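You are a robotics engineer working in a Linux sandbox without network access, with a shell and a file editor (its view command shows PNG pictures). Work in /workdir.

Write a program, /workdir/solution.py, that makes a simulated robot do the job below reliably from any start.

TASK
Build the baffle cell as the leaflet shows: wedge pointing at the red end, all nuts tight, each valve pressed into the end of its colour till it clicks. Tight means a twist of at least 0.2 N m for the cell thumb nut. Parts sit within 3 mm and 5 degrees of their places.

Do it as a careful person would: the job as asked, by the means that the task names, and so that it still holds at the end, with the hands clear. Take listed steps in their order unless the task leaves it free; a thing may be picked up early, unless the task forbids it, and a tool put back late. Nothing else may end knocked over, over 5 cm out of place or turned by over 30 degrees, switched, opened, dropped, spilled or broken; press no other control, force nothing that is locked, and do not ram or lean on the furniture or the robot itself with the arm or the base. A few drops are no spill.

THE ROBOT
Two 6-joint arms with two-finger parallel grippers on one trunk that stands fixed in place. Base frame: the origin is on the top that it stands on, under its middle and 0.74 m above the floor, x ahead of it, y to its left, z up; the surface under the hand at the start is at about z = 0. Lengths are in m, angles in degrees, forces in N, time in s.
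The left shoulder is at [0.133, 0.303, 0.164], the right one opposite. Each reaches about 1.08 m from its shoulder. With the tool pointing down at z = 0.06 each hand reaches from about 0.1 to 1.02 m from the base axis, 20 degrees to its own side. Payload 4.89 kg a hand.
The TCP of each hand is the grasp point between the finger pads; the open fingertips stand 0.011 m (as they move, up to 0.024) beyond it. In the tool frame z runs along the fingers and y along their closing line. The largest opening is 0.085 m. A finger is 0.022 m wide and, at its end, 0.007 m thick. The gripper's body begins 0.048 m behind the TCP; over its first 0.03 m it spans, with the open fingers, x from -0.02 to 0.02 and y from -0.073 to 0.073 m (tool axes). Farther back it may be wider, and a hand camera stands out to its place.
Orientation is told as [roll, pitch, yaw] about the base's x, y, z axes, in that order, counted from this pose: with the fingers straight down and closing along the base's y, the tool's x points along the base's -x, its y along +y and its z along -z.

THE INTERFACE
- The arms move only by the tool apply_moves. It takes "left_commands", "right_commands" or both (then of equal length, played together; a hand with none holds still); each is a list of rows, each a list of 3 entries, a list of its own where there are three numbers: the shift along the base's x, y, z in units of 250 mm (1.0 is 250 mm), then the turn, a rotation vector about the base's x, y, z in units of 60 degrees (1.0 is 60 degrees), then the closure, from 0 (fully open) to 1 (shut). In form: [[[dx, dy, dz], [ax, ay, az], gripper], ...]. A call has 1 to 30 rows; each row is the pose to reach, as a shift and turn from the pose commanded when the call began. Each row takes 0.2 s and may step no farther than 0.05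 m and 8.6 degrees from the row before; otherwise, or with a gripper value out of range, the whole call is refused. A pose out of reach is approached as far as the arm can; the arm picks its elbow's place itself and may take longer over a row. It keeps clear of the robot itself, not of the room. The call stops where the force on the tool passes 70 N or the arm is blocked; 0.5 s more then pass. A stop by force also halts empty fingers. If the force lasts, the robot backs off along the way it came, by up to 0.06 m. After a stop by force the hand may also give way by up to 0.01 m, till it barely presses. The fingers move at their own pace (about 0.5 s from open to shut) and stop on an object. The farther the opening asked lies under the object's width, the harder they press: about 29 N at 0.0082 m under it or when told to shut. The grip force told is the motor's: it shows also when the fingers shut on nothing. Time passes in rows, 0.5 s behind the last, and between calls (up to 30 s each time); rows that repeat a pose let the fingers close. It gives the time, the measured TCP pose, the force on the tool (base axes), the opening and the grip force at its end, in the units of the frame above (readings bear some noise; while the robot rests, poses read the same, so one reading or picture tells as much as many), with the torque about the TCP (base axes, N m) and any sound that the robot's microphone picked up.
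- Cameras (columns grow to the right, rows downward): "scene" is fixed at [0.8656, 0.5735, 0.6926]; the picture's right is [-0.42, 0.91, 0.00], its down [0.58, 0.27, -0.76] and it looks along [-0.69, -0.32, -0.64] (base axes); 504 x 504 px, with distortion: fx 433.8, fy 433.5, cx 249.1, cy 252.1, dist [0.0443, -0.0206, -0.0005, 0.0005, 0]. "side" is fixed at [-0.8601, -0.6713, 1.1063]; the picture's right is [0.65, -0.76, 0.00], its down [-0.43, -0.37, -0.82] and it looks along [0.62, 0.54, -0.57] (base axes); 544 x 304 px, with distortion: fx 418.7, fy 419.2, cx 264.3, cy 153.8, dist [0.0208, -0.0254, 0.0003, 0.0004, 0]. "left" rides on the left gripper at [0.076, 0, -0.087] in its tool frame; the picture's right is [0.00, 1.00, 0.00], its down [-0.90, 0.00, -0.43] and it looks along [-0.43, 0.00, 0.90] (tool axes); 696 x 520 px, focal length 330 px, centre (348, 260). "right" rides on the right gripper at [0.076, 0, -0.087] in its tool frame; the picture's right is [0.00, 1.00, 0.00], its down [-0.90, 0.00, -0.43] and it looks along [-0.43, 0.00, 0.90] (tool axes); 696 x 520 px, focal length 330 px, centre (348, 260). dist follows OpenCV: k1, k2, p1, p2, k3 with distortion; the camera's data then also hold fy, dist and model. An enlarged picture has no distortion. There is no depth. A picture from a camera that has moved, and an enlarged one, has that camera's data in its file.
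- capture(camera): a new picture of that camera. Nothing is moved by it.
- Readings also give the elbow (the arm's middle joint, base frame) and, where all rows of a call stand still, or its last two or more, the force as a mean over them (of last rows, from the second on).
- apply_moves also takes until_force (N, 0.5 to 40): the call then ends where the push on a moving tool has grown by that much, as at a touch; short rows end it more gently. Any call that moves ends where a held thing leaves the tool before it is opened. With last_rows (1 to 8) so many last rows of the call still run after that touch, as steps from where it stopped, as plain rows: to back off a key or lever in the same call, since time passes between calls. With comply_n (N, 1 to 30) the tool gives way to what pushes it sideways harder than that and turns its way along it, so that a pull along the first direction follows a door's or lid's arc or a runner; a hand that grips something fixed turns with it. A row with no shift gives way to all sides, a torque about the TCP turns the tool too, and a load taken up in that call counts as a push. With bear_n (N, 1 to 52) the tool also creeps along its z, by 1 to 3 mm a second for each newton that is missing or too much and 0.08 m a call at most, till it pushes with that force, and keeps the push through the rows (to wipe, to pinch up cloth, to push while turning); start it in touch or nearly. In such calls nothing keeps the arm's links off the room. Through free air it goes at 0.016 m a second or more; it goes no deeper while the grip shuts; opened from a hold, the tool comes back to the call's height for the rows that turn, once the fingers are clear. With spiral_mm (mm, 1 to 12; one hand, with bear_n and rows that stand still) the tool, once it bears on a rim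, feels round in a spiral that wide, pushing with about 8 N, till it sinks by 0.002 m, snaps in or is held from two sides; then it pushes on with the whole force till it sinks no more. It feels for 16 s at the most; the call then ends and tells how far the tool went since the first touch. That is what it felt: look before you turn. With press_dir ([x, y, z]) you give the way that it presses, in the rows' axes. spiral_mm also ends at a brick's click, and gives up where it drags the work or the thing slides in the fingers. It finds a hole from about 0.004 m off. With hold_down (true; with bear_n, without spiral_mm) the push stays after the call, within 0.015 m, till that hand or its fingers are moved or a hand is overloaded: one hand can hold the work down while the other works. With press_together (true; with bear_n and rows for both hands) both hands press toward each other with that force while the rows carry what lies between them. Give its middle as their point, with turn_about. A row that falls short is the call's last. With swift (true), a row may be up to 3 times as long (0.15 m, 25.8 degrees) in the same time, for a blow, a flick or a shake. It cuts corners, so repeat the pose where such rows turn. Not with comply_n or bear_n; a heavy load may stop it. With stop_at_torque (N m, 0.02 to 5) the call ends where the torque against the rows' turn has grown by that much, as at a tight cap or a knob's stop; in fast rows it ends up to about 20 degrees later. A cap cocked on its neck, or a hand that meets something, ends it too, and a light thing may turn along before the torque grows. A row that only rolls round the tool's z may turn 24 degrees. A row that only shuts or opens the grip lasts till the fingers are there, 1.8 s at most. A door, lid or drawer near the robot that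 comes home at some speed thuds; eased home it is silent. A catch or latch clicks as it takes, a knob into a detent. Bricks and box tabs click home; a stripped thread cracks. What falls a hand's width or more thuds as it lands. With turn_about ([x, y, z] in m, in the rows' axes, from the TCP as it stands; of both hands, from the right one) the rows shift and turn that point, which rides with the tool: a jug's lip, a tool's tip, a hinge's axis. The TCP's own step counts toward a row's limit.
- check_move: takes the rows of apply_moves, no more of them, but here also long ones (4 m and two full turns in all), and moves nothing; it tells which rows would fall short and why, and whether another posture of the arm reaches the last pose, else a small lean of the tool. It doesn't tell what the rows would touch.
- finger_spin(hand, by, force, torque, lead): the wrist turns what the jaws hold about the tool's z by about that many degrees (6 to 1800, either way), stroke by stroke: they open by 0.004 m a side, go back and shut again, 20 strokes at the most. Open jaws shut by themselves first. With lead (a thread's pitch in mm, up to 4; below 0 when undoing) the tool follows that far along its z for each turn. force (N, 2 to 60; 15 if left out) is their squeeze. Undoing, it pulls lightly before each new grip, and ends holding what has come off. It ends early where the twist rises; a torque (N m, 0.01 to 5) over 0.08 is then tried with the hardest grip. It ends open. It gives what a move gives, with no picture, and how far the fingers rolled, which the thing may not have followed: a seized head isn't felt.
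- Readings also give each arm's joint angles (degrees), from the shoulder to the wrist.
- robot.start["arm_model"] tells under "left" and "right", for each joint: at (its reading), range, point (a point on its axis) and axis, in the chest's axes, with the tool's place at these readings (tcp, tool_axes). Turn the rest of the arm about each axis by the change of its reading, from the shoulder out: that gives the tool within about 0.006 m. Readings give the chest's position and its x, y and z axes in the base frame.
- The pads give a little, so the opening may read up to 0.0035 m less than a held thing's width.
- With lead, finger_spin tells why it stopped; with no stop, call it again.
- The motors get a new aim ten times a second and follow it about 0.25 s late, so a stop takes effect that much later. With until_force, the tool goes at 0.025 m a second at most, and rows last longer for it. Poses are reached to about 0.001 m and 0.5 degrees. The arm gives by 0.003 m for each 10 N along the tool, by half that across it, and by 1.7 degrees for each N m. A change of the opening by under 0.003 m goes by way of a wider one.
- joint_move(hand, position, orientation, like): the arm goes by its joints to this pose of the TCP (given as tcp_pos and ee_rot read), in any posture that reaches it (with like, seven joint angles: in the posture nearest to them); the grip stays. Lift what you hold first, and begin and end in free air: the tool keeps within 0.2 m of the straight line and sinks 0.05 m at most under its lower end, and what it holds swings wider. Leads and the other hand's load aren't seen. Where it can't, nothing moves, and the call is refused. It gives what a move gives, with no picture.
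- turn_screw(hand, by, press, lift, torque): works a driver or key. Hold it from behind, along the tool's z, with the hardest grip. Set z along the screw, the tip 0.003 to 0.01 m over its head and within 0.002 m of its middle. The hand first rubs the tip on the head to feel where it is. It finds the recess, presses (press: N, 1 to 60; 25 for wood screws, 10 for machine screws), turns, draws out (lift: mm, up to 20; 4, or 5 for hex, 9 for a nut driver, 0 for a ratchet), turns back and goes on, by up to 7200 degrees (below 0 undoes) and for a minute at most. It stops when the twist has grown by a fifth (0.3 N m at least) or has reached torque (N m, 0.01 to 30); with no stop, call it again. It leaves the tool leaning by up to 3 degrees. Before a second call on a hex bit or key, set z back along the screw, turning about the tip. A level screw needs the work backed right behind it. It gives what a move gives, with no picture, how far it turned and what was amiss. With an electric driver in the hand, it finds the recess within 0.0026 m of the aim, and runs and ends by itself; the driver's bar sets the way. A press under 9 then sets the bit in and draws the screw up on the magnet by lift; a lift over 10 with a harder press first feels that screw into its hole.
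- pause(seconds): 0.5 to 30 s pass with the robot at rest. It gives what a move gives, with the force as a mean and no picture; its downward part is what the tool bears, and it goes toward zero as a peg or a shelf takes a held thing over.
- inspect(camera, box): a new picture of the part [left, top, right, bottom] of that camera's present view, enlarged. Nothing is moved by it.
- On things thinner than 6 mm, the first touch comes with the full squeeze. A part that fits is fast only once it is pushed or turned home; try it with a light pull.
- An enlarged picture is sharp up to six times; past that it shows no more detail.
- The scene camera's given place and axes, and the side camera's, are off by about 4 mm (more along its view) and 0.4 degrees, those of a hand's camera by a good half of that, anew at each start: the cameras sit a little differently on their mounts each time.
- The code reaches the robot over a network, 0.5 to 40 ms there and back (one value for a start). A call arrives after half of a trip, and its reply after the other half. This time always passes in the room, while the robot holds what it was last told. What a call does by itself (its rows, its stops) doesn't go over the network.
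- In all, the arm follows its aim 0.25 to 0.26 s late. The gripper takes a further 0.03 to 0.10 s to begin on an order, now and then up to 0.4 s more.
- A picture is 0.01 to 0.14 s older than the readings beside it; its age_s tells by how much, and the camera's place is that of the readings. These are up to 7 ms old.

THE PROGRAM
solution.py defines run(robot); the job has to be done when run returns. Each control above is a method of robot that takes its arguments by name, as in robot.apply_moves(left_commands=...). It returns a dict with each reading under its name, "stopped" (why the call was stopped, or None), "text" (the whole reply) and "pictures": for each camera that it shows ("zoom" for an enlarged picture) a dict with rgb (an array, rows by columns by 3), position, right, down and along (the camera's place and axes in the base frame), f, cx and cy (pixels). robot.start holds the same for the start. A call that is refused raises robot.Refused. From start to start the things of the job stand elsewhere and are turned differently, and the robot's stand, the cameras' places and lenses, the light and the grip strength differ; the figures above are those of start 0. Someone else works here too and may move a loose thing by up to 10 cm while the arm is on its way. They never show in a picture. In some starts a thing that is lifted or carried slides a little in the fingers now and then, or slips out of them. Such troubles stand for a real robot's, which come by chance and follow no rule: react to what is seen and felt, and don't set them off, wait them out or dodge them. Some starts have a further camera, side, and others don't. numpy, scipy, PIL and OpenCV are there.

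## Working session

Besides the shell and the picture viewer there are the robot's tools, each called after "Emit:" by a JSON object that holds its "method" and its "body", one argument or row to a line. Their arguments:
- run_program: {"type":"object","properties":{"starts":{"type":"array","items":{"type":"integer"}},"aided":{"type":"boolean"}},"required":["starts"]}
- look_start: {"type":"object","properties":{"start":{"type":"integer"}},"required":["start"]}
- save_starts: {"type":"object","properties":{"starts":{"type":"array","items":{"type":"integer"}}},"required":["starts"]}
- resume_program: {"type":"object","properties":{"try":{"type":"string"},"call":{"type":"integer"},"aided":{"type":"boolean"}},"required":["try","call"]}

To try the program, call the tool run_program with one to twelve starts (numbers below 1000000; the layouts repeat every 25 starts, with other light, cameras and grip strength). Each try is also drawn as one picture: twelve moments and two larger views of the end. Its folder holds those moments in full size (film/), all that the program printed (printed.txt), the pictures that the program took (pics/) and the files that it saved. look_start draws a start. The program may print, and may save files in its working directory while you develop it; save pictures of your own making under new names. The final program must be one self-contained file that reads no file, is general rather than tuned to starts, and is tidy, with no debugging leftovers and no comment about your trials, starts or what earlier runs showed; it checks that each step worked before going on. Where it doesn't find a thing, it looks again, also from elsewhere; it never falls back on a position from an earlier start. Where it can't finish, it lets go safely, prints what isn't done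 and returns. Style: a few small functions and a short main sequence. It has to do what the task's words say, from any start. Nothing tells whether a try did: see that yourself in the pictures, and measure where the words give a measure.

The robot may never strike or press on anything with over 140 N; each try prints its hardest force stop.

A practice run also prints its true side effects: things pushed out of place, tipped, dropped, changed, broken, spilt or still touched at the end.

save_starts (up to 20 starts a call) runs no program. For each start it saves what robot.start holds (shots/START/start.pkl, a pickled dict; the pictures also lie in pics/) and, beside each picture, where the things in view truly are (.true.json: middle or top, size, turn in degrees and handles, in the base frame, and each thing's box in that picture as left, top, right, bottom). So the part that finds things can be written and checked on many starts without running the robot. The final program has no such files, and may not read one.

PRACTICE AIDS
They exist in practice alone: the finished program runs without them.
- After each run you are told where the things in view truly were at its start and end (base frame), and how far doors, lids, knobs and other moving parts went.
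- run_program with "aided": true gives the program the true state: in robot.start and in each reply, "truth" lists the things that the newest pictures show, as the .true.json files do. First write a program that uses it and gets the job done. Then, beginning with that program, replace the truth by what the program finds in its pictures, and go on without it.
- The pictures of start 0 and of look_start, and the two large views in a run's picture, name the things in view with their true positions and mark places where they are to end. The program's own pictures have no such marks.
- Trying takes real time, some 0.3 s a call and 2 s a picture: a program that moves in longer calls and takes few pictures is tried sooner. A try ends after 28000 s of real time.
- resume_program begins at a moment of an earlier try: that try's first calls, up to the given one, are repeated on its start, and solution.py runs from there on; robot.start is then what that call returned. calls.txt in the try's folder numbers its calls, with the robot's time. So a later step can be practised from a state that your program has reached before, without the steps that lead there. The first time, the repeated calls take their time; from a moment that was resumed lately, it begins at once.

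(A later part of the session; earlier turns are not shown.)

Emit:
{"method": "run_program", "body": {
  "starts": [175,176,178,180,182,183,185,187,190,195]
}}

```text
start 175: the program ran to its end; ended at 2277 s after 1191 calls; force stops 1, the hardest at 70 N; side effects: none; picture: runs/024_start175/film.png
truly, at the start (base frame, m): baffle cell base middle [0.309, 0.298, 0.026], turned -91.0 degrees; yellow wedge baffle middle [0.088, 0.097, 0.005], turned 162.0 degrees; green diamond baffle middle [0.128, 0.189, 0.005], turned 12.0 degrees; orange bar baffle middle [0.03, 0.122, 0.005], turned 52.0 degrees; black spacer strip middle [0.194, 0.406, 0.005], turned -97.0 degrees; black spacer strip middle [0.203, 0.574, 0.005], turned 11.0 degrees; clear cell window middle [0.411, 0.589, 0.015], turned -82.0 degrees; cell thumb nut middle [0.189, 0.165, 0.008], turned -82.0 degrees; cell thumb nut middle [0.369, 0.124, 0.008], turned -74.0 degrees; cell thumb nut middle [0.182, -0.085, 0.008], turned 137.0 degrees; cell thumb nut middle [0.25, 0.014, 0.008], turned -106.0 degrees; red cell valve middle [0.419, 0.259, 0.029], turned -87.0 degrees; blue cell valve middle [0.424, 0.404, 0.037], turned -92.0 degrees; fitting stand middle [0.418, 0.374, 0.01], turned -92.0 degrees; leaflet middle [0.601, 0.201, 0.133], turned -95.0 degrees; baffle logbook middle [0.595, 0.68, 0.007], turned -86.0 degrees
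truly, at the end (base frame, m): baffle cell base middle [0.308, 0.297, 0.026], turned -91.0 degrees; yellow wedge baffle middle [0.31, 0.352, 0.018], turned -92.0 degrees; green diamond baffle middle [0.308, 0.298, 0.018], turned -91.0 degrees; orange bar baffle middle [0.307, 0.245, 0.018], turned 89.0 degrees; black spacer strip middle [0.341, 0.297, 0.018], turned -91.0 degrees; black spacer strip middle [0.276, 0.299, 0.018], turned -91.0 degrees; clear cell window middle [0.308, 0.297, 0.038], turned -91.0 degrees; cell thumb nut middle [0.277, 0.376, 0.05], turned -177.0 degrees; cell thumb nut middle [0.34, 0.219, 0.05], turned -76.0 degrees; cell thumb nut middle [0.274, 0.22, 0.05], turned 151.0 degrees; cell thumb nut middle [0.343, 0.375, 0.05], turned -92.0 degrees; red cell valve middle [0.316, 0.417, 0.052], turned -91.0 degrees; blue cell valve middle [0.31, 0.177, 0.052], turned -92.0 degrees
[216] DROP wedge baffle 7 26 [132.8 171.4  80.3]
[219] Setback: the right arm let it go (test).
[346] detour wedge baffle
[346] stroke wedge baffle left [146.1 151.8  33.7] [ 46.6 173.9   0. ] [113. -65.   0.] 0.6
[474] DROP diamond baffle 12 24 [236.8 265.5  81.3]
[478] Setback: the right arm let it go (test).
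[595] detour diamond baffle
[595] stroke diamond baffle right [236.6 253.9  47.5] [  90.  -155.9   -0. ] [  -0. -130.    0.] 0.7
[617] Setback: the diamond baffle is not where it was.
[740] detour diamond baffle
[953] detour spacer strip
[1203] DROP window 19 25 [309.6 298.1 134.1]
[1208] Setback: the left arm let it go (test).
[1438] DROP thumb nut 15 21 [278.3 376.9 120. ]
[1442] Setback: the left arm let it go (test).
[1569] detour thumb nut
[1569] stroke thumb nut right [279.  319.9  73.8] [  90.  -155.9   -0. ] [-113.  -65.    0.] 1.6
[1932] DROP red valve 6 19 [376.4 338.8 160. ]
[1935] Setback: the left arm let it go (test).
[2049] detour red valve
[2049] stroke red valve left [379.8 373.6  44.1] [  0. 180.   0.] [  0. 130.   0.] 0.9
[2260] The baffle cell is built.

start 176: the program ran to its end; ended at 4510 s after 2019 calls; force stops 3, the hardest at 70 N; side effects: none; picture: runs/024_start176/film.png
truly, at the start (base frame, m): baffle cell base middle [0.237, 0.294, 0.026], turned 89.0 degrees; yellow wedge baffle middle [0.372, -0.057, 0.005], turned -162.0 degrees; green diamond baffle middle [0.215, 0.107, 0.005], turned 164.0 degrees; orange bar baffle middle [0.257, 0.018, 0.005], turned -61.0 degrees; black spacer strip middle [0.118, 0.616, 0.005], turned -91.0 degrees; black spacer strip middle [0.251, 0.569, 0.005], turned -70.0 degrees; clear cell window middle [0.371, 0.612, 0.015], turned -90.0 degrees; cell thumb nut middle [0.434, 0.305, 0.008], turned 176.0 degrees; cell thumb nut middle [0.477, 0.123, 0.008], turned -41.0 degrees; cell thumb nut middle [0.168, 0.047, 0.008], turned 24.0 degrees; cell thumb nut middle [0.275, 0.094, 0.008], turned -107.0 degrees; red cell valve middle [0.364, 0.299, 0.029], turned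 -86.0 degrees; blue cell valve middle [0.443, 0.324, 0.013], turned 46.0 degrees; baffle logbook middle [0.595, 0.68, 0.007], turned -86.0 degrees; leaflet middle [0.616, 0.31, 0.133], turned -89.0 degrees
truly, at the end (base frame, m): baffle cell base middle [0.236, 0.294, 0.026], turned 89.0 degrees; yellow wedge baffle middle [0.235, 0.239, 0.018], turned 89.0 degrees; green diamond baffle middle [0.237, 0.294, 0.018], turned 88.0 degrees; orange bar baffle middle [0.238, 0.346, 0.018], turned -91.0 degrees; black spacer strip middle [0.27, 0.293, 0.018], turned 88.0 degrees; black spacer strip middle [0.202, 0.295, 0.018], turned 89.0 degrees; clear cell window middle [0.237, 0.293, 0.038], turned -91.0 degrees; cell thumb nut middle [0.205, 0.373, 0.05], turned 161.0 degrees; cell thumb nut middle [0.271, 0.371, 0.05], turned -27.0 degrees; cell thumb nut middle [0.201, 0.217, 0.05], turned -1.0 degrees; cell thumb nut middle [0.267, 0.215, 0.05], turned -92.0 degrees; red cell valve middle [0.229, 0.174, 0.052], turned 88.0 degrees; blue cell valve middle [0.448, 0.346, 0.014], turned 55.0 degrees
alve
[2396] stroke red valve left [332.9 252.3  44. ] [  0. 180.   0.] [  65. -113.    0.] 1.4
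[2474] Setback: the left arm stopped in row 7 (left hand): the held thing left the tool; the commanded pose is now the measured one.
[2713] Setback: the right arm fell short.
[2827] detour blue valve
[2827] stroke blue valve left [453.6 335.7  52.7] [  0. 180.   0.] [ -65. -113.    0.] 0.8
[2914] Setback: the blue valve is not where it was.
[3003] detour blue valve
[3003] stroke blue valve left [453.4 336.   52.6] [  0. 180.   0.] [ -65. -113.    0.] 0.5
[3093] Setback: the blue valve is not where it was.
[3183] detour blue valve
[3183] stroke blue valve left [453.3 336.2  52.9] [  0. 180.   0.] [ -65. -113.    0.] 0.7
[3275] detour blue valve
[3275] stroke blue valve left [453.8 336.8  50.3] [  0. 180.   0.] [ -65. -113.    0.] 0.6
[3322] Setback: the blue valve is not where it was.
[3415] detour blue valve
[3415] stroke blue valve left [454.2 336.8  52.5] [  0. 180.   0.] [ -65. -113.    0.] 0.5
[3476] detour blue valve
[3476] stroke blue valve left [453.9 338.1  52.2] [  0. 180.   0.] [ -65. -113.    0.] 0.5
[3567] detour blue valve
[3567] stroke blue valve left [453.9 339.5  52.7] [  0. 180.   0.] [ -65. -113.    0.] 0.5
[3638] detour blue valve
[3638] stroke blue valve left [451.8 334.   51.7] [  0. 180.   0.] [ -65. -113.    0.] 1.0
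[3676] Setback: the blue valve is not where it was.
[3771] detour blue valve
[3771] stroke blue valve left [454.6 340.5  52.7] [  0. 180.   0.] [ -65. -113.    0.] 0.5
[3831] detour blue valve
[3831] stroke blue valve left [427.8 263.  123. ] [  0. 180.   0.] [ -34. -126.    0.] 0.9
[3868] Setback: the blue valve is not where it was.
[3963] detour blue valve
[3963] stroke blue valve left [453.4 341.6  52.9] [  0. 180.   0.] [ -65. -113.    0.] 0.5
[4024] detour blue valve
[4024] stroke blue valve left [451.2 341.8  53. ] [  0. 180.   0.] [ -65. -113.    0.] 0.5
[4085] detour blue valve
[4085] stroke blue valve left [448.  336.8  57.1] [  0. 180.   0.] [ -65. -113.    0.] 0.6
[4123] Setback: the blue valve is not where it was.
[4219] detour blue valve
[4219] stroke blue valve left [451.  343.   52.7] [  0. 180.   0.] [ -65. -113.    0.] 0.6
[4310] Setback: the blue valve is not where it was.
[4403] detour blue valve
[4403] stroke blue valve left [450.4 344.2  52.7] [  0. 180.   0.] [ -65. -113.    0.] 0.5
[4492] Setback: the blue valve is not where it was.
[4492] Stopped: the blue valve could not be fitted. Not done: blue valve.

start 178: the program ran to its end; ended at 2068 s after 1043 calls; force stops 0; side effects: none; picture: runs/024_start178/film.png
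truly, at the start (base frame, m): baffle cell base middle [0.291, 0.094, 0.026], turned 103.0 degrees; yellow wedge baffle middle [0.101, -0.093, 0.005], turned 96.0 degrees; green diamond baffle middle [0.125, -0.01, 0.005], turned 114.0 degrees; orange bar baffle middle [0.156, -0.105, 0.005], turned -37.0 degrees; black spacer strip middle [0.094, 0.233, 0.005], turned -71.0 degrees; black spacer strip middle [0.218, 0.376, 0.005], turned -58.0 degrees; clear cell window middle [0.4, 0.401, 0.015], turned -81.0 degrees; cell thumb nut middle [0.399, -0.119, 0.008], turned 1.0 degrees; cell thumb nut middle [0.408, 0.0, 0.008], turned 74.0 degrees; cell thumb nut middle [0.261, -0.162, 0.008], turned 43.0 degrees; cell thumb nut middle [0.286, -0.289, 0.008], turned -160.0 degrees; red cell valve middle [0.416, 0.234, 0.029], turned 5.0 degrees; blue cell valve middle [0.426, 0.131, 0.037], turned -93.0 degrees; leaflet middle [0.614, 0.165, 0.133], turned -88.0 degrees; baffle logbook middle [0.595, 0.48, 0.007], turned -86.0 degrees; fitting stand middle [0.42, 0.102, 0.01], turned -93.0 degrees
truly, at the end (base frame, m): baffle cell base middle [0.291, 0.094, 0.026], turned 103.0 degrees; yellow wedge baffle middle [0.304, 0.04, 0.018], turned 102.0 degrees; green diamond baffle middle [0.291, 0.094, 0.018], turned 103.0 degrees; orange bar baffle middle [0.28, 0.145, 0.018], turned -77.0 degrees; black spacer strip middle [0.259, 0.086, 0.018], turned 103.0 degrees; black spacer strip middle [0.324, 0.101, 0.018], turned 103.0 degrees; clear cell window middle [0.291, 0.094, 0.038], turned -77.0 degrees; cell thumb nut middle [0.242, 0.163, 0.05], turned -51.0 degrees; cell thumb nut middle [0.341, 0.025, 0.05], turned 88.0 degrees; cell thumb nut middle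 [0.276, 0.01, 0.05], turned 56.0 degrees; cell thumb nut middle [0.306, 0.177, 0.05], turned -120.0 degrees; red cell valve middle [0.313, -0.024, 0.052], turned 103.0 degrees; blue cell valve middle [0.26, 0.21, 0.052], turned 103.0 degrees
[215] DROP wedge baffle 14 19 [301.5  46.2  79.5]
[219] Setback: the right arm let it go (test).
[512] DROP spacer strip 10 26 [148.9 179.5 120. ]
[515] Setback: the right arm let it go (test).
[824] DROP window 9 29 [364.5 301.7 160. ]
[827] Setback: the left arm let it go (test).
[1120] DROP thumb nut 7 23 [445.5 -11.2  93.5]
[1122] Setback: the right arm let it go (test).
[1437] detour red valve
[1437] stroke red valve left [427.5 199.5  52.6] [  0. 180.   0.] [-34. 126.   0.] 1.2
[1530] DROP red valve 19 26 [351.4  58.6 160. ]
[1535] Setback: the left arm let it go (test).
[1774] DROP blue valve 1 26 [415.4 133.1 160. ]
[1776] Setback: the left arm let it go (test).
[1867] detour blue valve
[1867] stroke blue valve left [460.  103.7  44.3] [ 46.6 173.9   0. ] [  -0. -130.    0.] 0.4
[1912] detour blue valve
[2047] The baffle cell is built.

start 180: the program ran to its end; ended at 2782 s after 1318 calls; force stops 0; side effects: none; picture: runs/024_start180/film.png
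truly, at the start (base frame, m): baffle cell base middle [0.289, 0.315, 0.026], turned -86.0 degrees; yellow wedge baffle middle [0.232, -0.087, 0.005], turned 30.0 degrees; green diamond baffle middle [0.247, 0.047, 0.005], turned 61.0 degrees; orange bar baffle middle [0.127, 0.099, 0.005], turned 154.0 degrees; black spacer strip middle [0.14, 0.562, 0.005], turned 98.0 degrees; black spacer strip middle [0.267, 0.664, 0.005], turned -42.0 degrees; clear cell window middle [0.42, 0.594, 0.015], turned -86.0 degrees; cell thumb nut middle [0.215, 0.124, 0.008], turned -107.0 degrees; cell thumb nut middle [0.301, 0.034, 0.008], turned -107.0 degrees; cell thumb nut middle [0.304, -0.072, 0.008], turned -175.0 degrees; cell thumb nut middle [0.362, 0.044, 0.008], turned -135.0 degrees; red cell valve middle [0.417, 0.248, 0.029], turned 46.0 degrees; blue cell valve middle [0.388, 0.354, 0.029], turned -131.0 degrees; baffle logbook middle [0.595, 0.68, 0.007], turned -86.0 degrees; leaflet middle [0.602, 0.294, 0.133], turned -87.0 degrees; fitting stand middle [0.418, 0.35, 0.01], turned -90.0 degrees
truly, at the end (base frame, m): baffle cell base middle [0.289, 0.315, 0.026], turned -86.0 degrees; yellow wedge baffle middle [0.285, 0.369, 0.018], turned -86.0 degrees; green diamond baffle middle [0.289, 0.314, 0.018], turned 93.0 degrees; orange bar baffle middle [0.292, 0.263, 0.018], turned 94.0 degrees; black spacer strip middle [0.322, 0.317, 0.018], turned 94.0 degrees; black spacer strip middle [0.256, 0.312, 0.018], turned -86.0 degrees; clear cell window middle [0.289, 0.314, 0.038], turned -86.0 degrees; cell thumb nut middle [0.25, 0.39, 0.05], turned -102.0 degrees; cell thumb nut middle [0.316, 0.395, 0.05], turned -88.0 degrees; cell thumb nut middle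 [0.261, 0.234, 0.05], turned -140.0 degrees; cell thumb nut middle [0.327, 0.239, 0.05], turned -116.0 degrees; red cell valve middle [0.285, 0.435, 0.052], turned -86.0 degrees; blue cell valve middle [0.369, 0.357, 0.014], turned -89.0 degrees
[223] Setback: the right arm stopped in row 8 (right hand): the held thing left the tool; the commanded pose is now the measured one.
[347] detour wedge baffle
[427] DROP wedge baffle 16 26 [229.2 298.2  79.2]
[432] Setback: the right arm let it go (test).
[751] Setback: the spacer strip is not where it was.
[1496] DROP blue valve 1 25 [399.3 335.8 123.4]
[1497] Setback: the left arm let it go (test).
[1597] detour blue valve
[1597] stroke blue valve left [369.4 355.6  53. ] [  0. 180.   0.] [  0. 130.   0.] 0.8
[1689] Setback: the blue valve is not where it was.
[1792] detour blue valve
[1792] stroke blue valve left [369.6 355.4  52.5] [  0. 180.   0.] [  0. 130.   0.] 0.6
[1872] Setback: the blue valve is not where it was.
[1967] detour blue valve
[1967] stroke blue valve left [369.7 355.2  52.8] [  0. 180.   0.] [  0. 130.   0.] 0.7
[2042] Setback: the blue valve is not where it was.
[2149] detour blue valve
[2149] stroke blue valve left [369.5 356.1  52.7] [  0. 180.   0.] [  0. 130.   0.] 0.5
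[2232] Setback: the blue valve is not where it was.
[2339] detour blue valve
[2339] stroke blue valve left [369.9 356.6  52.4] [  0. 180.   0.] [  0. 130.   0.] 0.8
[2415] Setback: the blue valve is not where it was.
[2517] detour blue valve
[2517] stroke blue valve left [370.  356.8  52.3] [  0. 180.   0.] [  0. 130.   0.] 0.7
[2604] Setback: the blue valve is not where it was.
[2698] detour blue valve
[2698] stroke blue valve left [369.8 357.1  52.4] [  0. 180.   0.] [  0. 130.   0.] 0.5
[2767] Setback: the blue valve is not where it was.
[2767] Stopped: the blue valve could not be fitted. Not done: blue valve.

start 182: the program ran to its end; ended at 4081 s after 1759 calls; force stops 0; side effects: none; picture: runs/024_start182/film.png
truly, at the start (base frame, m): baffle cell base middle [0.305, 0.118, 0.026], turned -89.0 degrees; yellow wedge baffle middle [0.114, -0.059, 0.005], turned 11.0 degrees; green diamond baffle middle [0.29, -0.06, 0.005], turned -16.0 degrees; orange bar baffle middle [0.169, -0.102, 0.005], turned 146.0 degrees; black spacer strip middle [0.136, 0.19, 0.005], turned -64.0 degrees; black spacer strip middle [0.278, 0.38, 0.005], turned -103.0 degrees; clear cell window middle [0.413, 0.4, 0.015], turned -86.0 degrees; cell thumb nut middle [0.297, -0.116, 0.008], turned -68.0 degrees; cell thumb nut middle [0.457, 0.027, 0.008], turned 91.0 degrees; cell thumb nut middle [0.375, -0.098, 0.008], turned -79.0 degrees; cell thumb nut middle [0.3, -0.233, 0.008], turned -112.0 degrees; red cell valve middle [0.389, 0.082, 0.01], turned -31.0 degrees; blue cell valve middle [0.413, 0.241, 0.029], turned -135.0 degrees; leaflet middle [0.615, 0.091, 0.133], turned -91.0 degrees; baffle logbook middle [0.595, 0.48, 0.007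], turned -86.0 degrees; fitting stand middle [0.419, 0.144, 0.01], turned -64.0 degrees
truly, at the end (base frame, m): baffle cell base middle [0.304, 0.118, 0.026], turned -89.0 degrees; yellow wedge baffle middle [0.303, 0.172, 0.018], turned -89.0 degrees; green diamond baffle middle [0.304, 0.118, 0.018], turned -89.0 degrees; orange bar baffle middle [0.304, 0.066, 0.018], turned 91.0 degrees; black spacer strip middle [0.337, 0.119, 0.018], turned -89.0 degrees; black spacer strip middle [0.27, 0.117, 0.018], turned -89.0 degrees; clear cell window middle [0.303, 0.118, 0.038], turned -89.0 degrees; cell thumb nut middle [0.336, 0.196, 0.05], turned -27.0 degrees; cell thumb nut middle [0.27, 0.195, 0.05], turned 107.0 degrees; cell thumb nut middle [0.338, 0.04, 0.05], turned -7.0 degrees; cell thumb nut middle [0.272, 0.039, 0.05], turned -95.0 degrees; red cell valve middle [0.38, 0.122, 0.018], turned -121.0 degrees; blue cell valve middle [0.413, 0.241, 0.029], turned -135.0 degrees
117.2  54.3] [ 46.6 173.9   0. ] [  34. -126.    0.] 0.6
[2488] detour red valve
[2488] stroke red valve left [384.5 116.8  54.8] [ 46.6 173.9   0. ] [  34. -126.    0.] 0.6
[2536] Setback: the red valve does not sit right.
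[2649] detour red valve
[2649] stroke red valve left [383.6 117.4  54.1] [ 46.6 173.9   0. ] [  34. -126.    0.] 0.6
[2694] detour red valve
[2694] stroke red valve left [383.5 117.   53.1] [ 46.6 173.9   0. ] [  34. -126.    0.] 0.8
[2742] detour red valve
[2742] stroke red valve left [383.5 117.1  53.5] [ 46.6 173.9   0. ] [  34. -126.    0.] 0.8
[2790] detour red valve
[2790] stroke red valve left [383.4 117.4  53.1] [ 46.6 173.9   0. ] [  34. -126.    0.] 0.7
[2839] detour red valve
[2839] stroke red valve left [383.4 117.1  53.5] [ 46.6 173.9   0. ] [  34. -126.    0.] 0.8
[2920] Setback: the red valve is not where it was.
[3036] detour red valve
[3036] stroke red valve left [383.2 117.3  53.5] [ 46.6 173.9   0. ] [  34. -126.    0.] 0.9
[3120] detour red valve
[3120] stroke red valve left [384.2 116.8  54.2] [ 46.6 173.9   0. ] [  34. -126.    0.] 0.6
[3207] detour red valve
[3207] stroke red valve left [384.  116.7  53.9] [ 46.6 173.9   0. ] [  34. -126.    0.] 0.9
[3318] Setback: the red valve is not where it was.
[3426] detour red valve
[3426] stroke red valve left [382.9 117.3  53.8] [ 46.6 173.9   0. ] [  34. -126.    0.] 0.6
[3472] detour red valve
[3472] stroke red valve left [383.  117.2  52.8] [ 46.6 173.9   0. ] [  34. -126.    0.] 0.5
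[3517] detour red valve
[3517] stroke red valve left [382.6 117.1  53.2] [ 46.6 173.9   0. ] [  34. -126.    0.] 0.5
[3592] Setback: the red valve is not where it was.
[3704] detour red valve
[3704] stroke red valve left [382.5 117.1  53.8] [ 46.6 173.9   0. ] [  34. -126.    0.] 0.8
[3750] detour red valve
[3750] stroke red valve left [382.5 117.1  53.2] [ 46.6 173.9   0. ] [  34. -126.    0.] 0.7
[3802] detour red valve
[3802] stroke red valve left [382.6 117.   53.3] [ 46.6 173.9   0. ] [  34. -126.    0.] 0.8
[3884] detour red valve
[3884] stroke red valve left [383.4 116.6  54.3] [ 46.6 173.9   0. ] [  34. -126.    0.] 0.6
[3941] detour red valve
[3941] stroke red valve left [382.5 117.3  52.9] [ 46.6 173.9   0. ] [  34. -126.    0.] 0.7
[4022] detour red valve
[4022] stroke red valve left [383.3 116.8  53.7] [ 46.6 173.9   0. ] [  34. -126.    0.] 0.6
[4070] Setback: the red valve does not sit right.
[4070] Stopped: the red valve could not be fitted. Not done: red valve, blue valve.

start 183: the program ran to its end; ended at 3109 s after 1528 calls; force stops 0; side effects: none; picture: runs/024_start183/film.png
truly, at the start (base frame, m): baffle cell base middle [0.316, 0.292, 0.026], turned -92.0 degrees; yellow wedge baffle middle [0.088, -0.01, 0.005], turned 124.0 degrees; green diamond baffle middle [0.193, 0.113, 0.005], turned -85.0 degrees; orange bar baffle middle [0.129, 0.168, 0.005], turned -129.0 degrees; black spacer strip middle [0.175, 0.415, 0.005], turned 95.0 degrees; black spacer strip middle [0.187, 0.623, 0.005], turned 30.0 degrees; clear cell window middle [0.398, 0.559, 0.015], turned -79.0 degrees; cell thumb nut middle [0.311, 0.046, 0.008], turned -126.0 degrees; cell thumb nut middle [0.404, 0.062, 0.008], turned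 -78.0 degrees; cell thumb nut middle [0.331, -0.065, 0.008], turned -101.0 degrees; cell thumb nut middle [0.438, 0.002, 0.008], turned -36.0 degrees; red cell valve middle [0.411, 0.267, 0.029], turned 162.0 degrees; blue cell valve middle [0.485, 0.394, 0.029], turned -2.0 degrees; leaflet middle [0.61, 0.315, 0.133], turned -90.0 degrees; baffle logbook middle [0.595, 0.68, 0.007], turned -86.0 degrees; fitting stand middle [0.425, 0.37, 0.01], turned -90.0 degrees
truly, at the end (base frame, m): baffle cell base middle [0.315, 0.292, 0.026], turned -92.0 degrees; yellow wedge baffle middle [0.317, 0.347, 0.018], turned -93.0 degrees; green diamond baffle middle [0.315, 0.292, 0.018], turned -91.0 degrees; orange bar baffle middle [0.314, 0.24, 0.018], turned -92.0 degrees; black spacer strip middle [0.348, 0.292, 0.018], turned 89.0 degrees; black spacer strip middle [0.281, 0.293, 0.018], turned -92.0 degrees; clear cell window middle [0.315, 0.293, 0.038], turned -91.0 degrees; cell thumb nut middle [0.284, 0.371, 0.05], turned -48.0 degrees; cell thumb nut middle [0.346, 0.213, 0.05], turned 147.0 degrees; cell thumb nut middle [0.28, 0.215, 0.05], turned -171.0 degrees; cell thumb nut middle [0.35, 0.369, 0.05], turned -2.0 degrees; red cell valve middle [0.323, 0.412, 0.052], turned -92.0 degrees; blue cell valve middle [0.317, 0.172, 0.052], turned -91.0 degrees
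l; the commanded pose is now the measured one.
[515] DROP bar baffle 9 22 [227.3 212.1 120. ]
[518] Setback: the right arm let it go (test).
[704] detour spacer strip
[1038] DROP thumb nut 5 11 [354.8 195.5 106.4]
[1040] Setback: the left arm let it go (test).
[1154] detour thumb nut
[1154] stroke thumb nut left [417.2 188.9  39.2] [  0. 180.   0.] [ -65. -113.    0.] 0.8
[1192] detour thumb nut
[1192] stroke thumb nut left [410.2 174.4  42.4] [ 46.6 173.9   0. ] [ -65. -113.    0.] 0.7
[1229] detour thumb nut
[1229] stroke thumb nut left [405.3 162.5  40.3] [ 46.6 173.9   0. ] [ -65. -113.    0.] 1.0
[1275] detour thumb nut
[1275] stroke thumb nut left [395.3 142.1  38.6] [ 46.6 173.9   0. ] [-92. -92.   0.] 0.9
[1342] detour thumb nut
[1342] stroke thumb nut left [393.9 135.6  43.2] [ 46.6 173.9   0. ] [-92. -92.   0.] 1.2
[1397] detour thumb nut
[1397] stroke thumb nut left [378.4 117.4  39.9] [ 46.6 173.9   0. ] [-57. -57.   0.] 1.1
[1430] Setback: the thumb nut does not sit right.
[1558] detour thumb nut
[1558] stroke thumb nut left [370.3 108.1  40.2] [ 46.6 173.9   0. ] [-40. -69.   0.] 1.3
[1599] detour thumb nut
[1683] Setback: the left arm stopped in row 20 (left hand): the held thing left the tool; the commanded pose is now the measured one.
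[1942] Setback: the left arm stopped in row 7 (left hand): the held thing left the tool; the commanded pose is now the measured one.
[2058] detour thumb nut
[2297] DROP blue valve 15 24 [338.9 207.1 160. ]
[2302] Setback: the left arm let it go (test).
[2394] detour blue valve
[2394] stroke blue valve left [442.7 299.1  44.6] [  0. 180.   0.] [  -0. -130.    0.] 0.5
[2443] detour blue valve
[2443] stroke blue valve left [441.5 280.3  61.6] [  0. 180.   0.] [  -0. -130.    0.] 0.8
[2465] Setback: the blue valve is not where it was.
[2561] detour blue valve
[2561] stroke blue valve left [443.8 297.8  44.3] [  0. 180.   0.] [  -0. -130.    0.] 1.3
[2613] detour blue valve
[2613] stroke blue valve left [445.8 257.8  45.7] [  0. 180.   0.] [  -0. -130.    0.] 0.8
[2688] Setback: the blue valve is not where it was.
[2779] detour blue valve
[2779] stroke blue valve left [445.4 257.6  44.6] [  0. 180.   0.] [  -0. -130.    0.] 0.7
[2853] detour blue valve
[2853] stroke blue valve left [445.8 255.5  44.2] [  0. 180.   0.] [  -0. -130.    0.] 1.1
[2915] detour blue valve
[2915] stroke blue valve left [446.8 199.8  45.1] [  0. 180.   0.] [ -34. -126.    0.] 0.8
[2963] detour blue valve
[3089] The baffle cell is built.

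start 185: the program ran to its end; ended at 1833 s after 971 calls; force stops 0; side effects: none; picture: runs/024_start185/film.png
truly, at the start (base frame, m): baffle cell base middle [0.303, 0.025, 0.026], turned -176.0 degrees; yellow wedge baffle middle [0.116, -0.243, 0.005], turned 34.0 degrees; green diamond baffle middle [0.097, -0.077, 0.005], turned -163.0 degrees; orange bar baffle middle [0.038, -0.149, 0.005], turned -98.0 degrees; black spacer strip middle [0.227, 0.21, 0.005], turned -173.0 degrees; black spacer strip middle [0.245, 0.361, 0.005], turned -105.0 degrees; clear cell window middle [0.391, 0.387, 0.015], turned -100.0 degrees; cell thumb nut middle [0.213, -0.142, 0.008], turned -90.0 degrees; cell thumb nut middle [0.298, -0.071, 0.008], turned 46.0 degrees; cell thumb nut middle [0.217, -0.21, 0.008], turned -147.0 degrees; cell thumb nut middle [0.427, -0.183, 0.008], turned 115.0 degrees; red cell valve middle [0.378, 0.128, 0.037], turned -89.0 degrees; blue cell valve middle [0.437, 0.183, 0.029], turned -17.0 degrees; leaflet middle [0.616, -0.001, 0.133], turned -90.0 degrees; baffle logbook middle [0.595, 0.48, 0.007], turned -86.0 degrees; fitting stand middle [0.373, 0.158, 0.01], turned -89.0 degrees
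truly, at the end (base frame, m): baffle cell base middle [0.3, 0.025, 0.026], turned -176.0 degrees; yellow wedge baffle middle [0.355, 0.028, 0.018], turned -176.0 degrees; green diamond baffle middle [0.301, 0.025, 0.018], turned -176.0 degrees; orange bar baffle middle [0.248, 0.021, 0.018], turned -176.0 degrees; black spacer strip middle [0.302, -0.008, 0.018], turned -176.0 degrees; black spacer strip middle [0.298, 0.058, 0.018], turned -176.0 degrees; clear cell window middle [0.3, 0.025, 0.038], turned -175.0 degrees; cell thumb nut middle [0.225, -0.014, 0.05], turned -85.0 degrees; cell thumb nut middle [0.376, 0.064, 0.05], turned 131.0 degrees; cell thumb nut middle [0.22, 0.052, 0.05], turned -128.0 degrees; cell thumb nut middle [0.381, -0.002, 0.05], turned 121.0 degrees; red cell valve middle [0.42, 0.029, 0.052], turned -176.0 degrees; blue cell valve middle [0.181, 0.011, 0.052], turned -176.0 degrees
[235] DROP wedge baffle 12 26 [ 247.  -111.6   80.3]
[239] Setback: the left arm let it go (test).
[371] detour wedge baffle
[371] stroke wedge baffle left [ 239.6 -125.6   33.7] [ 90.  155.9   0. ] [ 92. -92.   0.] 0.9
[573] Setback: the right arm stopped in row 7 (right hand): the held thing left the tool; the commanded pose is now the measured one.
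[1002] DROP thumb nut 5 10 [375.2  62.7 111. ]
[1004] Setback: the left arm let it go (test).
[1411] DROP red valve 21 26 [420.7  32.7 131. ]
[1417] Setback: the left arm let it go (test).
[1526] Setback: the red valve is not where it was.
[1819] The baffle cell is built.

start 187: the program ran to its end; ended at 2772 s after 1300 calls; force stops 2, the hardest at 70 N; side effects: none; picture: runs/024_start187/film.png
truly, at the start (base frame, m): baffle cell base middle [0.242, 0.057, 0.026], turned -52.0 degrees; yellow wedge baffle middle [0.309, -0.361, 0.005], turned -73.0 degrees; green diamond baffle middle [0.245, -0.124, 0.005], turned -58.0 degrees; orange bar baffle middle [0.172, -0.179, 0.005], turned 20.0 degrees; black spacer strip middle [0.116, 0.297, 0.005], turned -166.0 degrees; black spacer strip middle [0.279, 0.323, 0.005], turned -77.0 degrees; clear cell window middle [0.405, 0.375, 0.015], turned -93.0 degrees; cell thumb nut middle [0.307, -0.183, 0.008], turned 145.0 degrees; cell thumb nut middle [0.38, -0.127, 0.008], turned 172.0 degrees; cell thumb nut middle [0.427, -0.299, 0.008], turned 66.0 degrees; cell thumb nut middle [0.371, -0.2, 0.008], turned 129.0 degrees; red cell valve middle [0.403, 0.201, 0.029], turned -76.0 degrees; blue cell valve middle [0.483, 0.175, 0.029], turned -95.0 degrees; baffle logbook middle [0.595, 0.43, 0.007], turned -86.0 degrees; leaflet middle [0.615, 0.032, 0.133], turned -90.0 degrees; fitting stand middle [0.425, 0.12, 0.01], turned -90.0 degrees
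truly, at the end (base frame, m): baffle cell base middle [0.242, 0.057, 0.026], turned -52.0 degrees; yellow wedge baffle middle [0.208, 0.1, 0.018], turned -51.0 degrees; green diamond baffle middle [0.242, 0.057, 0.018], turned -51.0 degrees; orange bar baffle middle [0.274, 0.016, 0.018], turned 129.0 degrees; black spacer strip middle [0.217, 0.036, 0.018], turned 128.0 degrees; black spacer strip middle [0.267, 0.077, 0.018], turned -51.0 degrees; clear cell window middle [0.243, 0.057, 0.038], turned -51.0 degrees; cell thumb nut middle [0.317, 0.016, 0.05], turned 170.0 degrees; cell thumb nut middle [0.168, 0.097, 0.05], turned -151.0 degrees; cell thumb nut middle [0.265, -0.025, 0.05], turned 105.0 degrees; cell thumb nut middle [0.22, 0.138, 0.05], turned 167.0 degrees; red cell valve middle [0.171, 0.154, 0.052], turned -53.0 degrees; blue cell valve middle [0.297, 0.115, 0.01], turned -133.0 degrees
stroke blue valve left [347.1  39.   45.3] [ 46.6 173.9   0. ] [-34. 126.   0.] 1.0
[1291] detour blue valve
[1291] stroke blue valve left [328.3  67.4  44.9] [ 46.6 173.9   0. ] [  0. 130.   0.] 1.7
[1346] detour blue valve
[1346] stroke blue valve left [323.6  74.4  44.8] [ 46.6 173.9   0. ] [  0. 130.   0.] 1.4
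[1401] detour blue valve
[1401] stroke blue valve left [319.1  85.6  44.8] [ 46.6 173.9   0. ] [-34. 126.   0.] 1.6
[1455] detour blue valve
[1455] stroke blue valve left [302.4 110.8  45. ] [ 46.6 173.9   0. ] [  0. 130.   0.] 1.9
[1503] Setback: the blue valve does not sit right.
[1604] detour blue valve
[1604] stroke blue valve left [298.1 117.2  44.8] [ 46.6 173.9   0. ] [21. 77.  0.] 1.2
[1652] detour blue valve
[1652] stroke blue valve left [298.7 119.1  44.5] [ 46.6 173.9   0. ] [21. 77.  0.] 1.7
[1701] detour blue valve
[1701] stroke blue valve left [298.7 119.5  45.2] [ 46.6 173.9   0. ] [21. 77.  0.] 1.2
[1749] detour blue valve
[1749] stroke blue valve left [297.6 117.   44.9] [ 46.6 173.9   0. ] [21. 77.  0.] 1.3
[1797] detour blue valve
[1797] stroke blue valve left [298.5 119.6  45.1] [ 46.6 173.9   0. ] [ 34. 126.   0.] 1.0
[1876] Setback: the blue valve is not where it was.
[1973] detour blue valve
[1973] stroke blue valve left [298.5 120.   45.6] [ 46.6 173.9   0. ] [ 34. 126.   0.] 1.8
[2014] Setback: the left arm stopped in row 1 (left hand): the force on the tool passed its limit at 70 N (the readings are from after the stop); the commanded pose is now the measured one.
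[2114] detour blue valve
[2114] stroke blue valve left [298.5 119.5  44.7] [ 46.6 173.9   0. ] [ 34. 126.   0.] 1.2
[2164] detour blue valve
[2164] stroke blue valve left [300.5 122.3  47.7] [ 46.6 173.9   0. ] [21. 77.  0.] 1.2
[2187] Setback: the blue valve is not where it was.
[2286] detour blue valve
[2286] stroke blue valve left [298.5 119.9  44.9] [ 46.6 173.9   0. ] [ 34. 126.   0.] 1.7
[2367] Setback: the blue valve is not where it was.
[2457] detour blue valve
[2457] stroke blue valve left [298.6 119.7  44.7] [ 46.6 173.9   0. ] [ 34. 126.   0.] 1.9
[2509] detour blue valve
[2509] stroke blue valve left [298.8 119.9  44.9] [ 46.6 173.9   0. ] [ 34. 126.   0.] 1.1
[2588] Setback: the blue valve is not where it was.
[2673] detour blue valve
[2673] stroke blue valve left [298.9 120.1  45.1] [ 46.6 173.9   0. ] [ 34. 126.   0.] 1.6
[2757] Setback: the blue valve is not where it was.
[2757] Stopped: the blue valve could not be fitted. Not done: blue valve.

start 190: the program ran to its end; ended at 1540 s after 858 calls; force stops 0; side effects: none; picture: runs/024_start190/film.png
truly, at the start (base frame, m): baffle cell base middle [0.307, 0.121, 0.026], turned -90.0 degrees; yellow wedge baffle middle [0.166, -0.054, 0.005], turned -33.0 degrees; green diamond baffle middle [0.155, 0.07, 0.005], turned -63.0 degrees; orange bar baffle middle [0.249, -0.099, 0.005], turned -84.0 degrees; black spacer strip middle [0.135, 0.207, 0.005], turned 135.0 degrees; black spacer strip middle [0.282, 0.451, 0.005], turned 127.0 degrees; clear cell window middle [0.418, 0.455, 0.015], turned -88.0 degrees; cell thumb nut middle [0.419, -0.142, 0.008], turned -97.0 degrees; cell thumb nut middle [0.469, -0.061, 0.008], turned -115.0 degrees; cell thumb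 nut middle [0.332, -0.073, 0.008], turned -143.0 degrees; cell thumb nut middle [0.349, -0.234, 0.008], turned -144.0 degrees; red cell valve middle [0.461, 0.023, 0.029], turned 28.0 degrees; blue cell valve middle [0.427, 0.182, 0.029], turned 115.0 degrees; leaflet middle [0.609, 0.077, 0.133], turned -91.0 degrees; fitting stand middle [0.404, 0.137, 0.01], turned -83.0 degrees; baffle logbook middle [0.595, 0.48, 0.007], turned -86.0 degrees
truly, at the end (base frame, m): baffle cell base middle [0.307, 0.122, 0.026], turned -89.0 degrees; yellow wedge baffle middle [0.306, 0.177, 0.018], turned -90.0 degrees; green diamond baffle middle [0.307, 0.121, 0.018], turned -89.0 degrees; orange bar baffle middle [0.307, 0.07, 0.018], turned -89.0 degrees; black spacer strip middle [0.339, 0.122, 0.018], turned 91.0 degrees; black spacer strip middle [0.274, 0.121, 0.018], turned -89.0 degrees; clear cell window middle [0.308, 0.122, 0.038], turned -89.0 degrees; cell thumb nut middle [0.339, 0.2, 0.05], turned -65.0 degrees; cell thumb nut middle [0.341, 0.044, 0.05], turned -114.0 degrees; cell thumb nut middle [0.273, 0.199, 0.05], turned -152.0 degrees; cell thumb nut middle [0.275, 0.043, 0.05], turned -128.0 degrees; red cell valve middle [0.31, 0.242, 0.052], turned -89.0 degrees; blue cell valve middle [0.313, 0.002, 0.052], turned -90.0 degrees
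[260] Setback: the diamond baffle is not where it was.
[615] DROP spacer strip 4 22 [308.4 347.8 120. ]
[617] Setback: the right arm let it go (test).
[739] detour spacer strip
[979] DROP thumb nut 15 21 [300.  185.8 108.3]
[984] Setback: the left arm let it go (test).
[1520] The baffle cell is built.

start 195: the program ran to its end; ended at 3649 s after 1677 calls; force stops 3, the hardest at 70 N; side effects: none; picture: runs/024_start195/film.png
truly, at the start (base frame, m): baffle cell base middle [0.267, 0.345, 0.026], turned 94.0 degrees; yellow wedge baffle middle [0.114, 0.142, 0.005], turned 169.0 degrees; green diamond baffle middle [0.104, 0.237, 0.005], turned -84.0 degrees; orange bar baffle middle [0.25, 0.085, 0.005], turned -106.0 degrees; black spacer strip middle [0.241, 0.623, 0.005], turned 79.0 degrees; black spacer strip middle [0.125, 0.578, 0.005], turned 82.0 degrees; clear cell window middle [0.419, 0.608, 0.015], turned -93.0 degrees; cell thumb nut middle [0.248, 0.144, 0.008], turned -93.0 degrees; cell thumb nut middle [0.316, 0.154, 0.008], turned -39.0 degrees; cell thumb nut middle [0.332, 0.09, 0.008], turned -46.0 degrees; cell thumb nut middle [0.313, 0.015, 0.008], turned 38.0 degrees; red cell valve middle [0.411, 0.219, 0.029], turned 126.0 degrees; blue cell valve middle [0.36, 0.419, 0.029], turned -85.0 degrees; leaflet middle [0.615, 0.368, 0.133], turned -90.0 degrees; fitting stand middle [0.425, 0.37, 0.01], turned -90.0 degrees
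truly, at the end (base frame, m): baffle cell base middle [0.266, 0.345, 0.026], turned 94.0 degrees; yellow wedge baffle middle [0.27, 0.291, 0.018], turned 94.0 degrees; green diamond baffle middle [0.266, 0.345, 0.018], turned -86.0 degrees; orange bar baffle middle [0.262, 0.397, 0.018], turned -86.0 degrees; black spacer strip middle [0.299, 0.348, 0.018], turned -85.0 degrees; black spacer strip middle [0.234, 0.343, 0.018], turned -86.0 degrees; clear cell window middle [0.266, 0.345, 0.038], turned -85.0 degrees; cell thumb nut middle [0.227, 0.42, 0.05], turned -25.0 degrees; cell thumb nut middle [0.305, 0.27, 0.05], turned -29.0 degrees; cell thumb nut middle [0.239, 0.265, 0.05], turned -27.0 degrees; cell thumb nut middle [0.293, 0.425, 0.05], turned 117.0 degrees; red cell valve middle [0.27, 0.225, 0.052], turned 94.0 degrees; blue cell valve middle [0.394, 0.491, 0.009], turned 110.0 degrees
6 [262.3 533.5 138. ]
[591] Setback: the left arm let it go (test).
[947] DROP thumb nut 5 9 [303.8 269.1 109.8]
[949] Setback: the left arm let it go (test).
[1160] Setback: the right arm stopped in row 7 (right hand): the held thing left the tool; the commanded pose is now the measured one.
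[1358] detour thumb nut
[1370] Setback: the thumb nut is not where it was.
[1577] Setback: the thumb nut is not where it was.
[1704] detour thumb nut
[2020] DROP red valve 5 13 [317.6 217.6 129. ]
[2022] Setback: the left arm let it go (test).
[2259] DROP blue valve 20 26 [465.5 477.1 127.3]
[2265] Setback: the left arm let it go (test).
[2360] detour blue valve
[2360] stroke blue valve left [394.6 477.8  45.1] [  46.6 -173.9   -0. ] [-65. 113.   0.] 1.1
[2441] Setback: the blue valve is not where it was.
[2528] detour blue valve
[2528] stroke blue valve left [394.4 480.3  44.8] [  46.6 -173.9   -0. ] [-65. 113.   0.] 0.8
[2590] detour blue valve
[2590] stroke blue valve left [395.5 480.7  49.6] [  46.6 -173.9   -0. ] [-65. 113.   0.] 0.7
[2627] Setback: the blue valve is not where it was.
[2722] detour blue valve
[2722] stroke blue valve left [394.8 481.7  45. ] [  46.6 -173.9   -0. ] [-65. 113.   0.] 0.9
[2784] detour blue valve
[2784] stroke blue valve left [395.4 481.6  49.7] [  46.6 -173.9   -0. ] [-65. 113.   0.] 0.8
[2822] Setback: the blue valve is not where it was.
[2915] detour blue valve
[2915] stroke blue valve left [394.8 482.4  44.9] [  46.6 -173.9   -0. ] [-65. 113.   0.] 0.7
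[2976] detour blue valve
[2976] stroke blue valve left [397.2 480.5  44.8] [  46.6 -173.9   -0. ] [-65. 113.   0.] 0.7
[3039] detour blue valve
[3039] stroke blue valve left [396.1 482.1  46.5] [  46.6 -173.9   -0. ] [-65. 113.   0.] 1.1
[3076] Setback: the blue valve is not where it was.
[3178] detour blue valve
[3178] stroke blue valve left [395.5 483.4  44.7] [  46.6 -173.9   -0. ] [-65. 113.   0.] 0.8
[3258] Setback: the blue valve is not where it was.
[3344] detour blue valve
[3344] stroke blue valve left [395.7 483.7  44.6] [  46.6 -173.9   -0. ] [-65. 113.   0.] 0.7
[3404] detour blue valve
[3404] stroke blue valve left [395.6 484.1  45. ] [  46.6 -173.9   -0. ] [-65. 113.   0.] 0.7
[3486] Setback: the blue valve is not where it was.
[3570] detour blue valve
[3570] stroke blue valve left [395.9 484.2  44.5] [  46.6 -173.9   -0. ] [-65. 113.   0.] 0.8
[3650] Setback: the blue valve is not where it was.
[3650] Stopped: the blue valve could not be fitted. Not done: blue valve.
```

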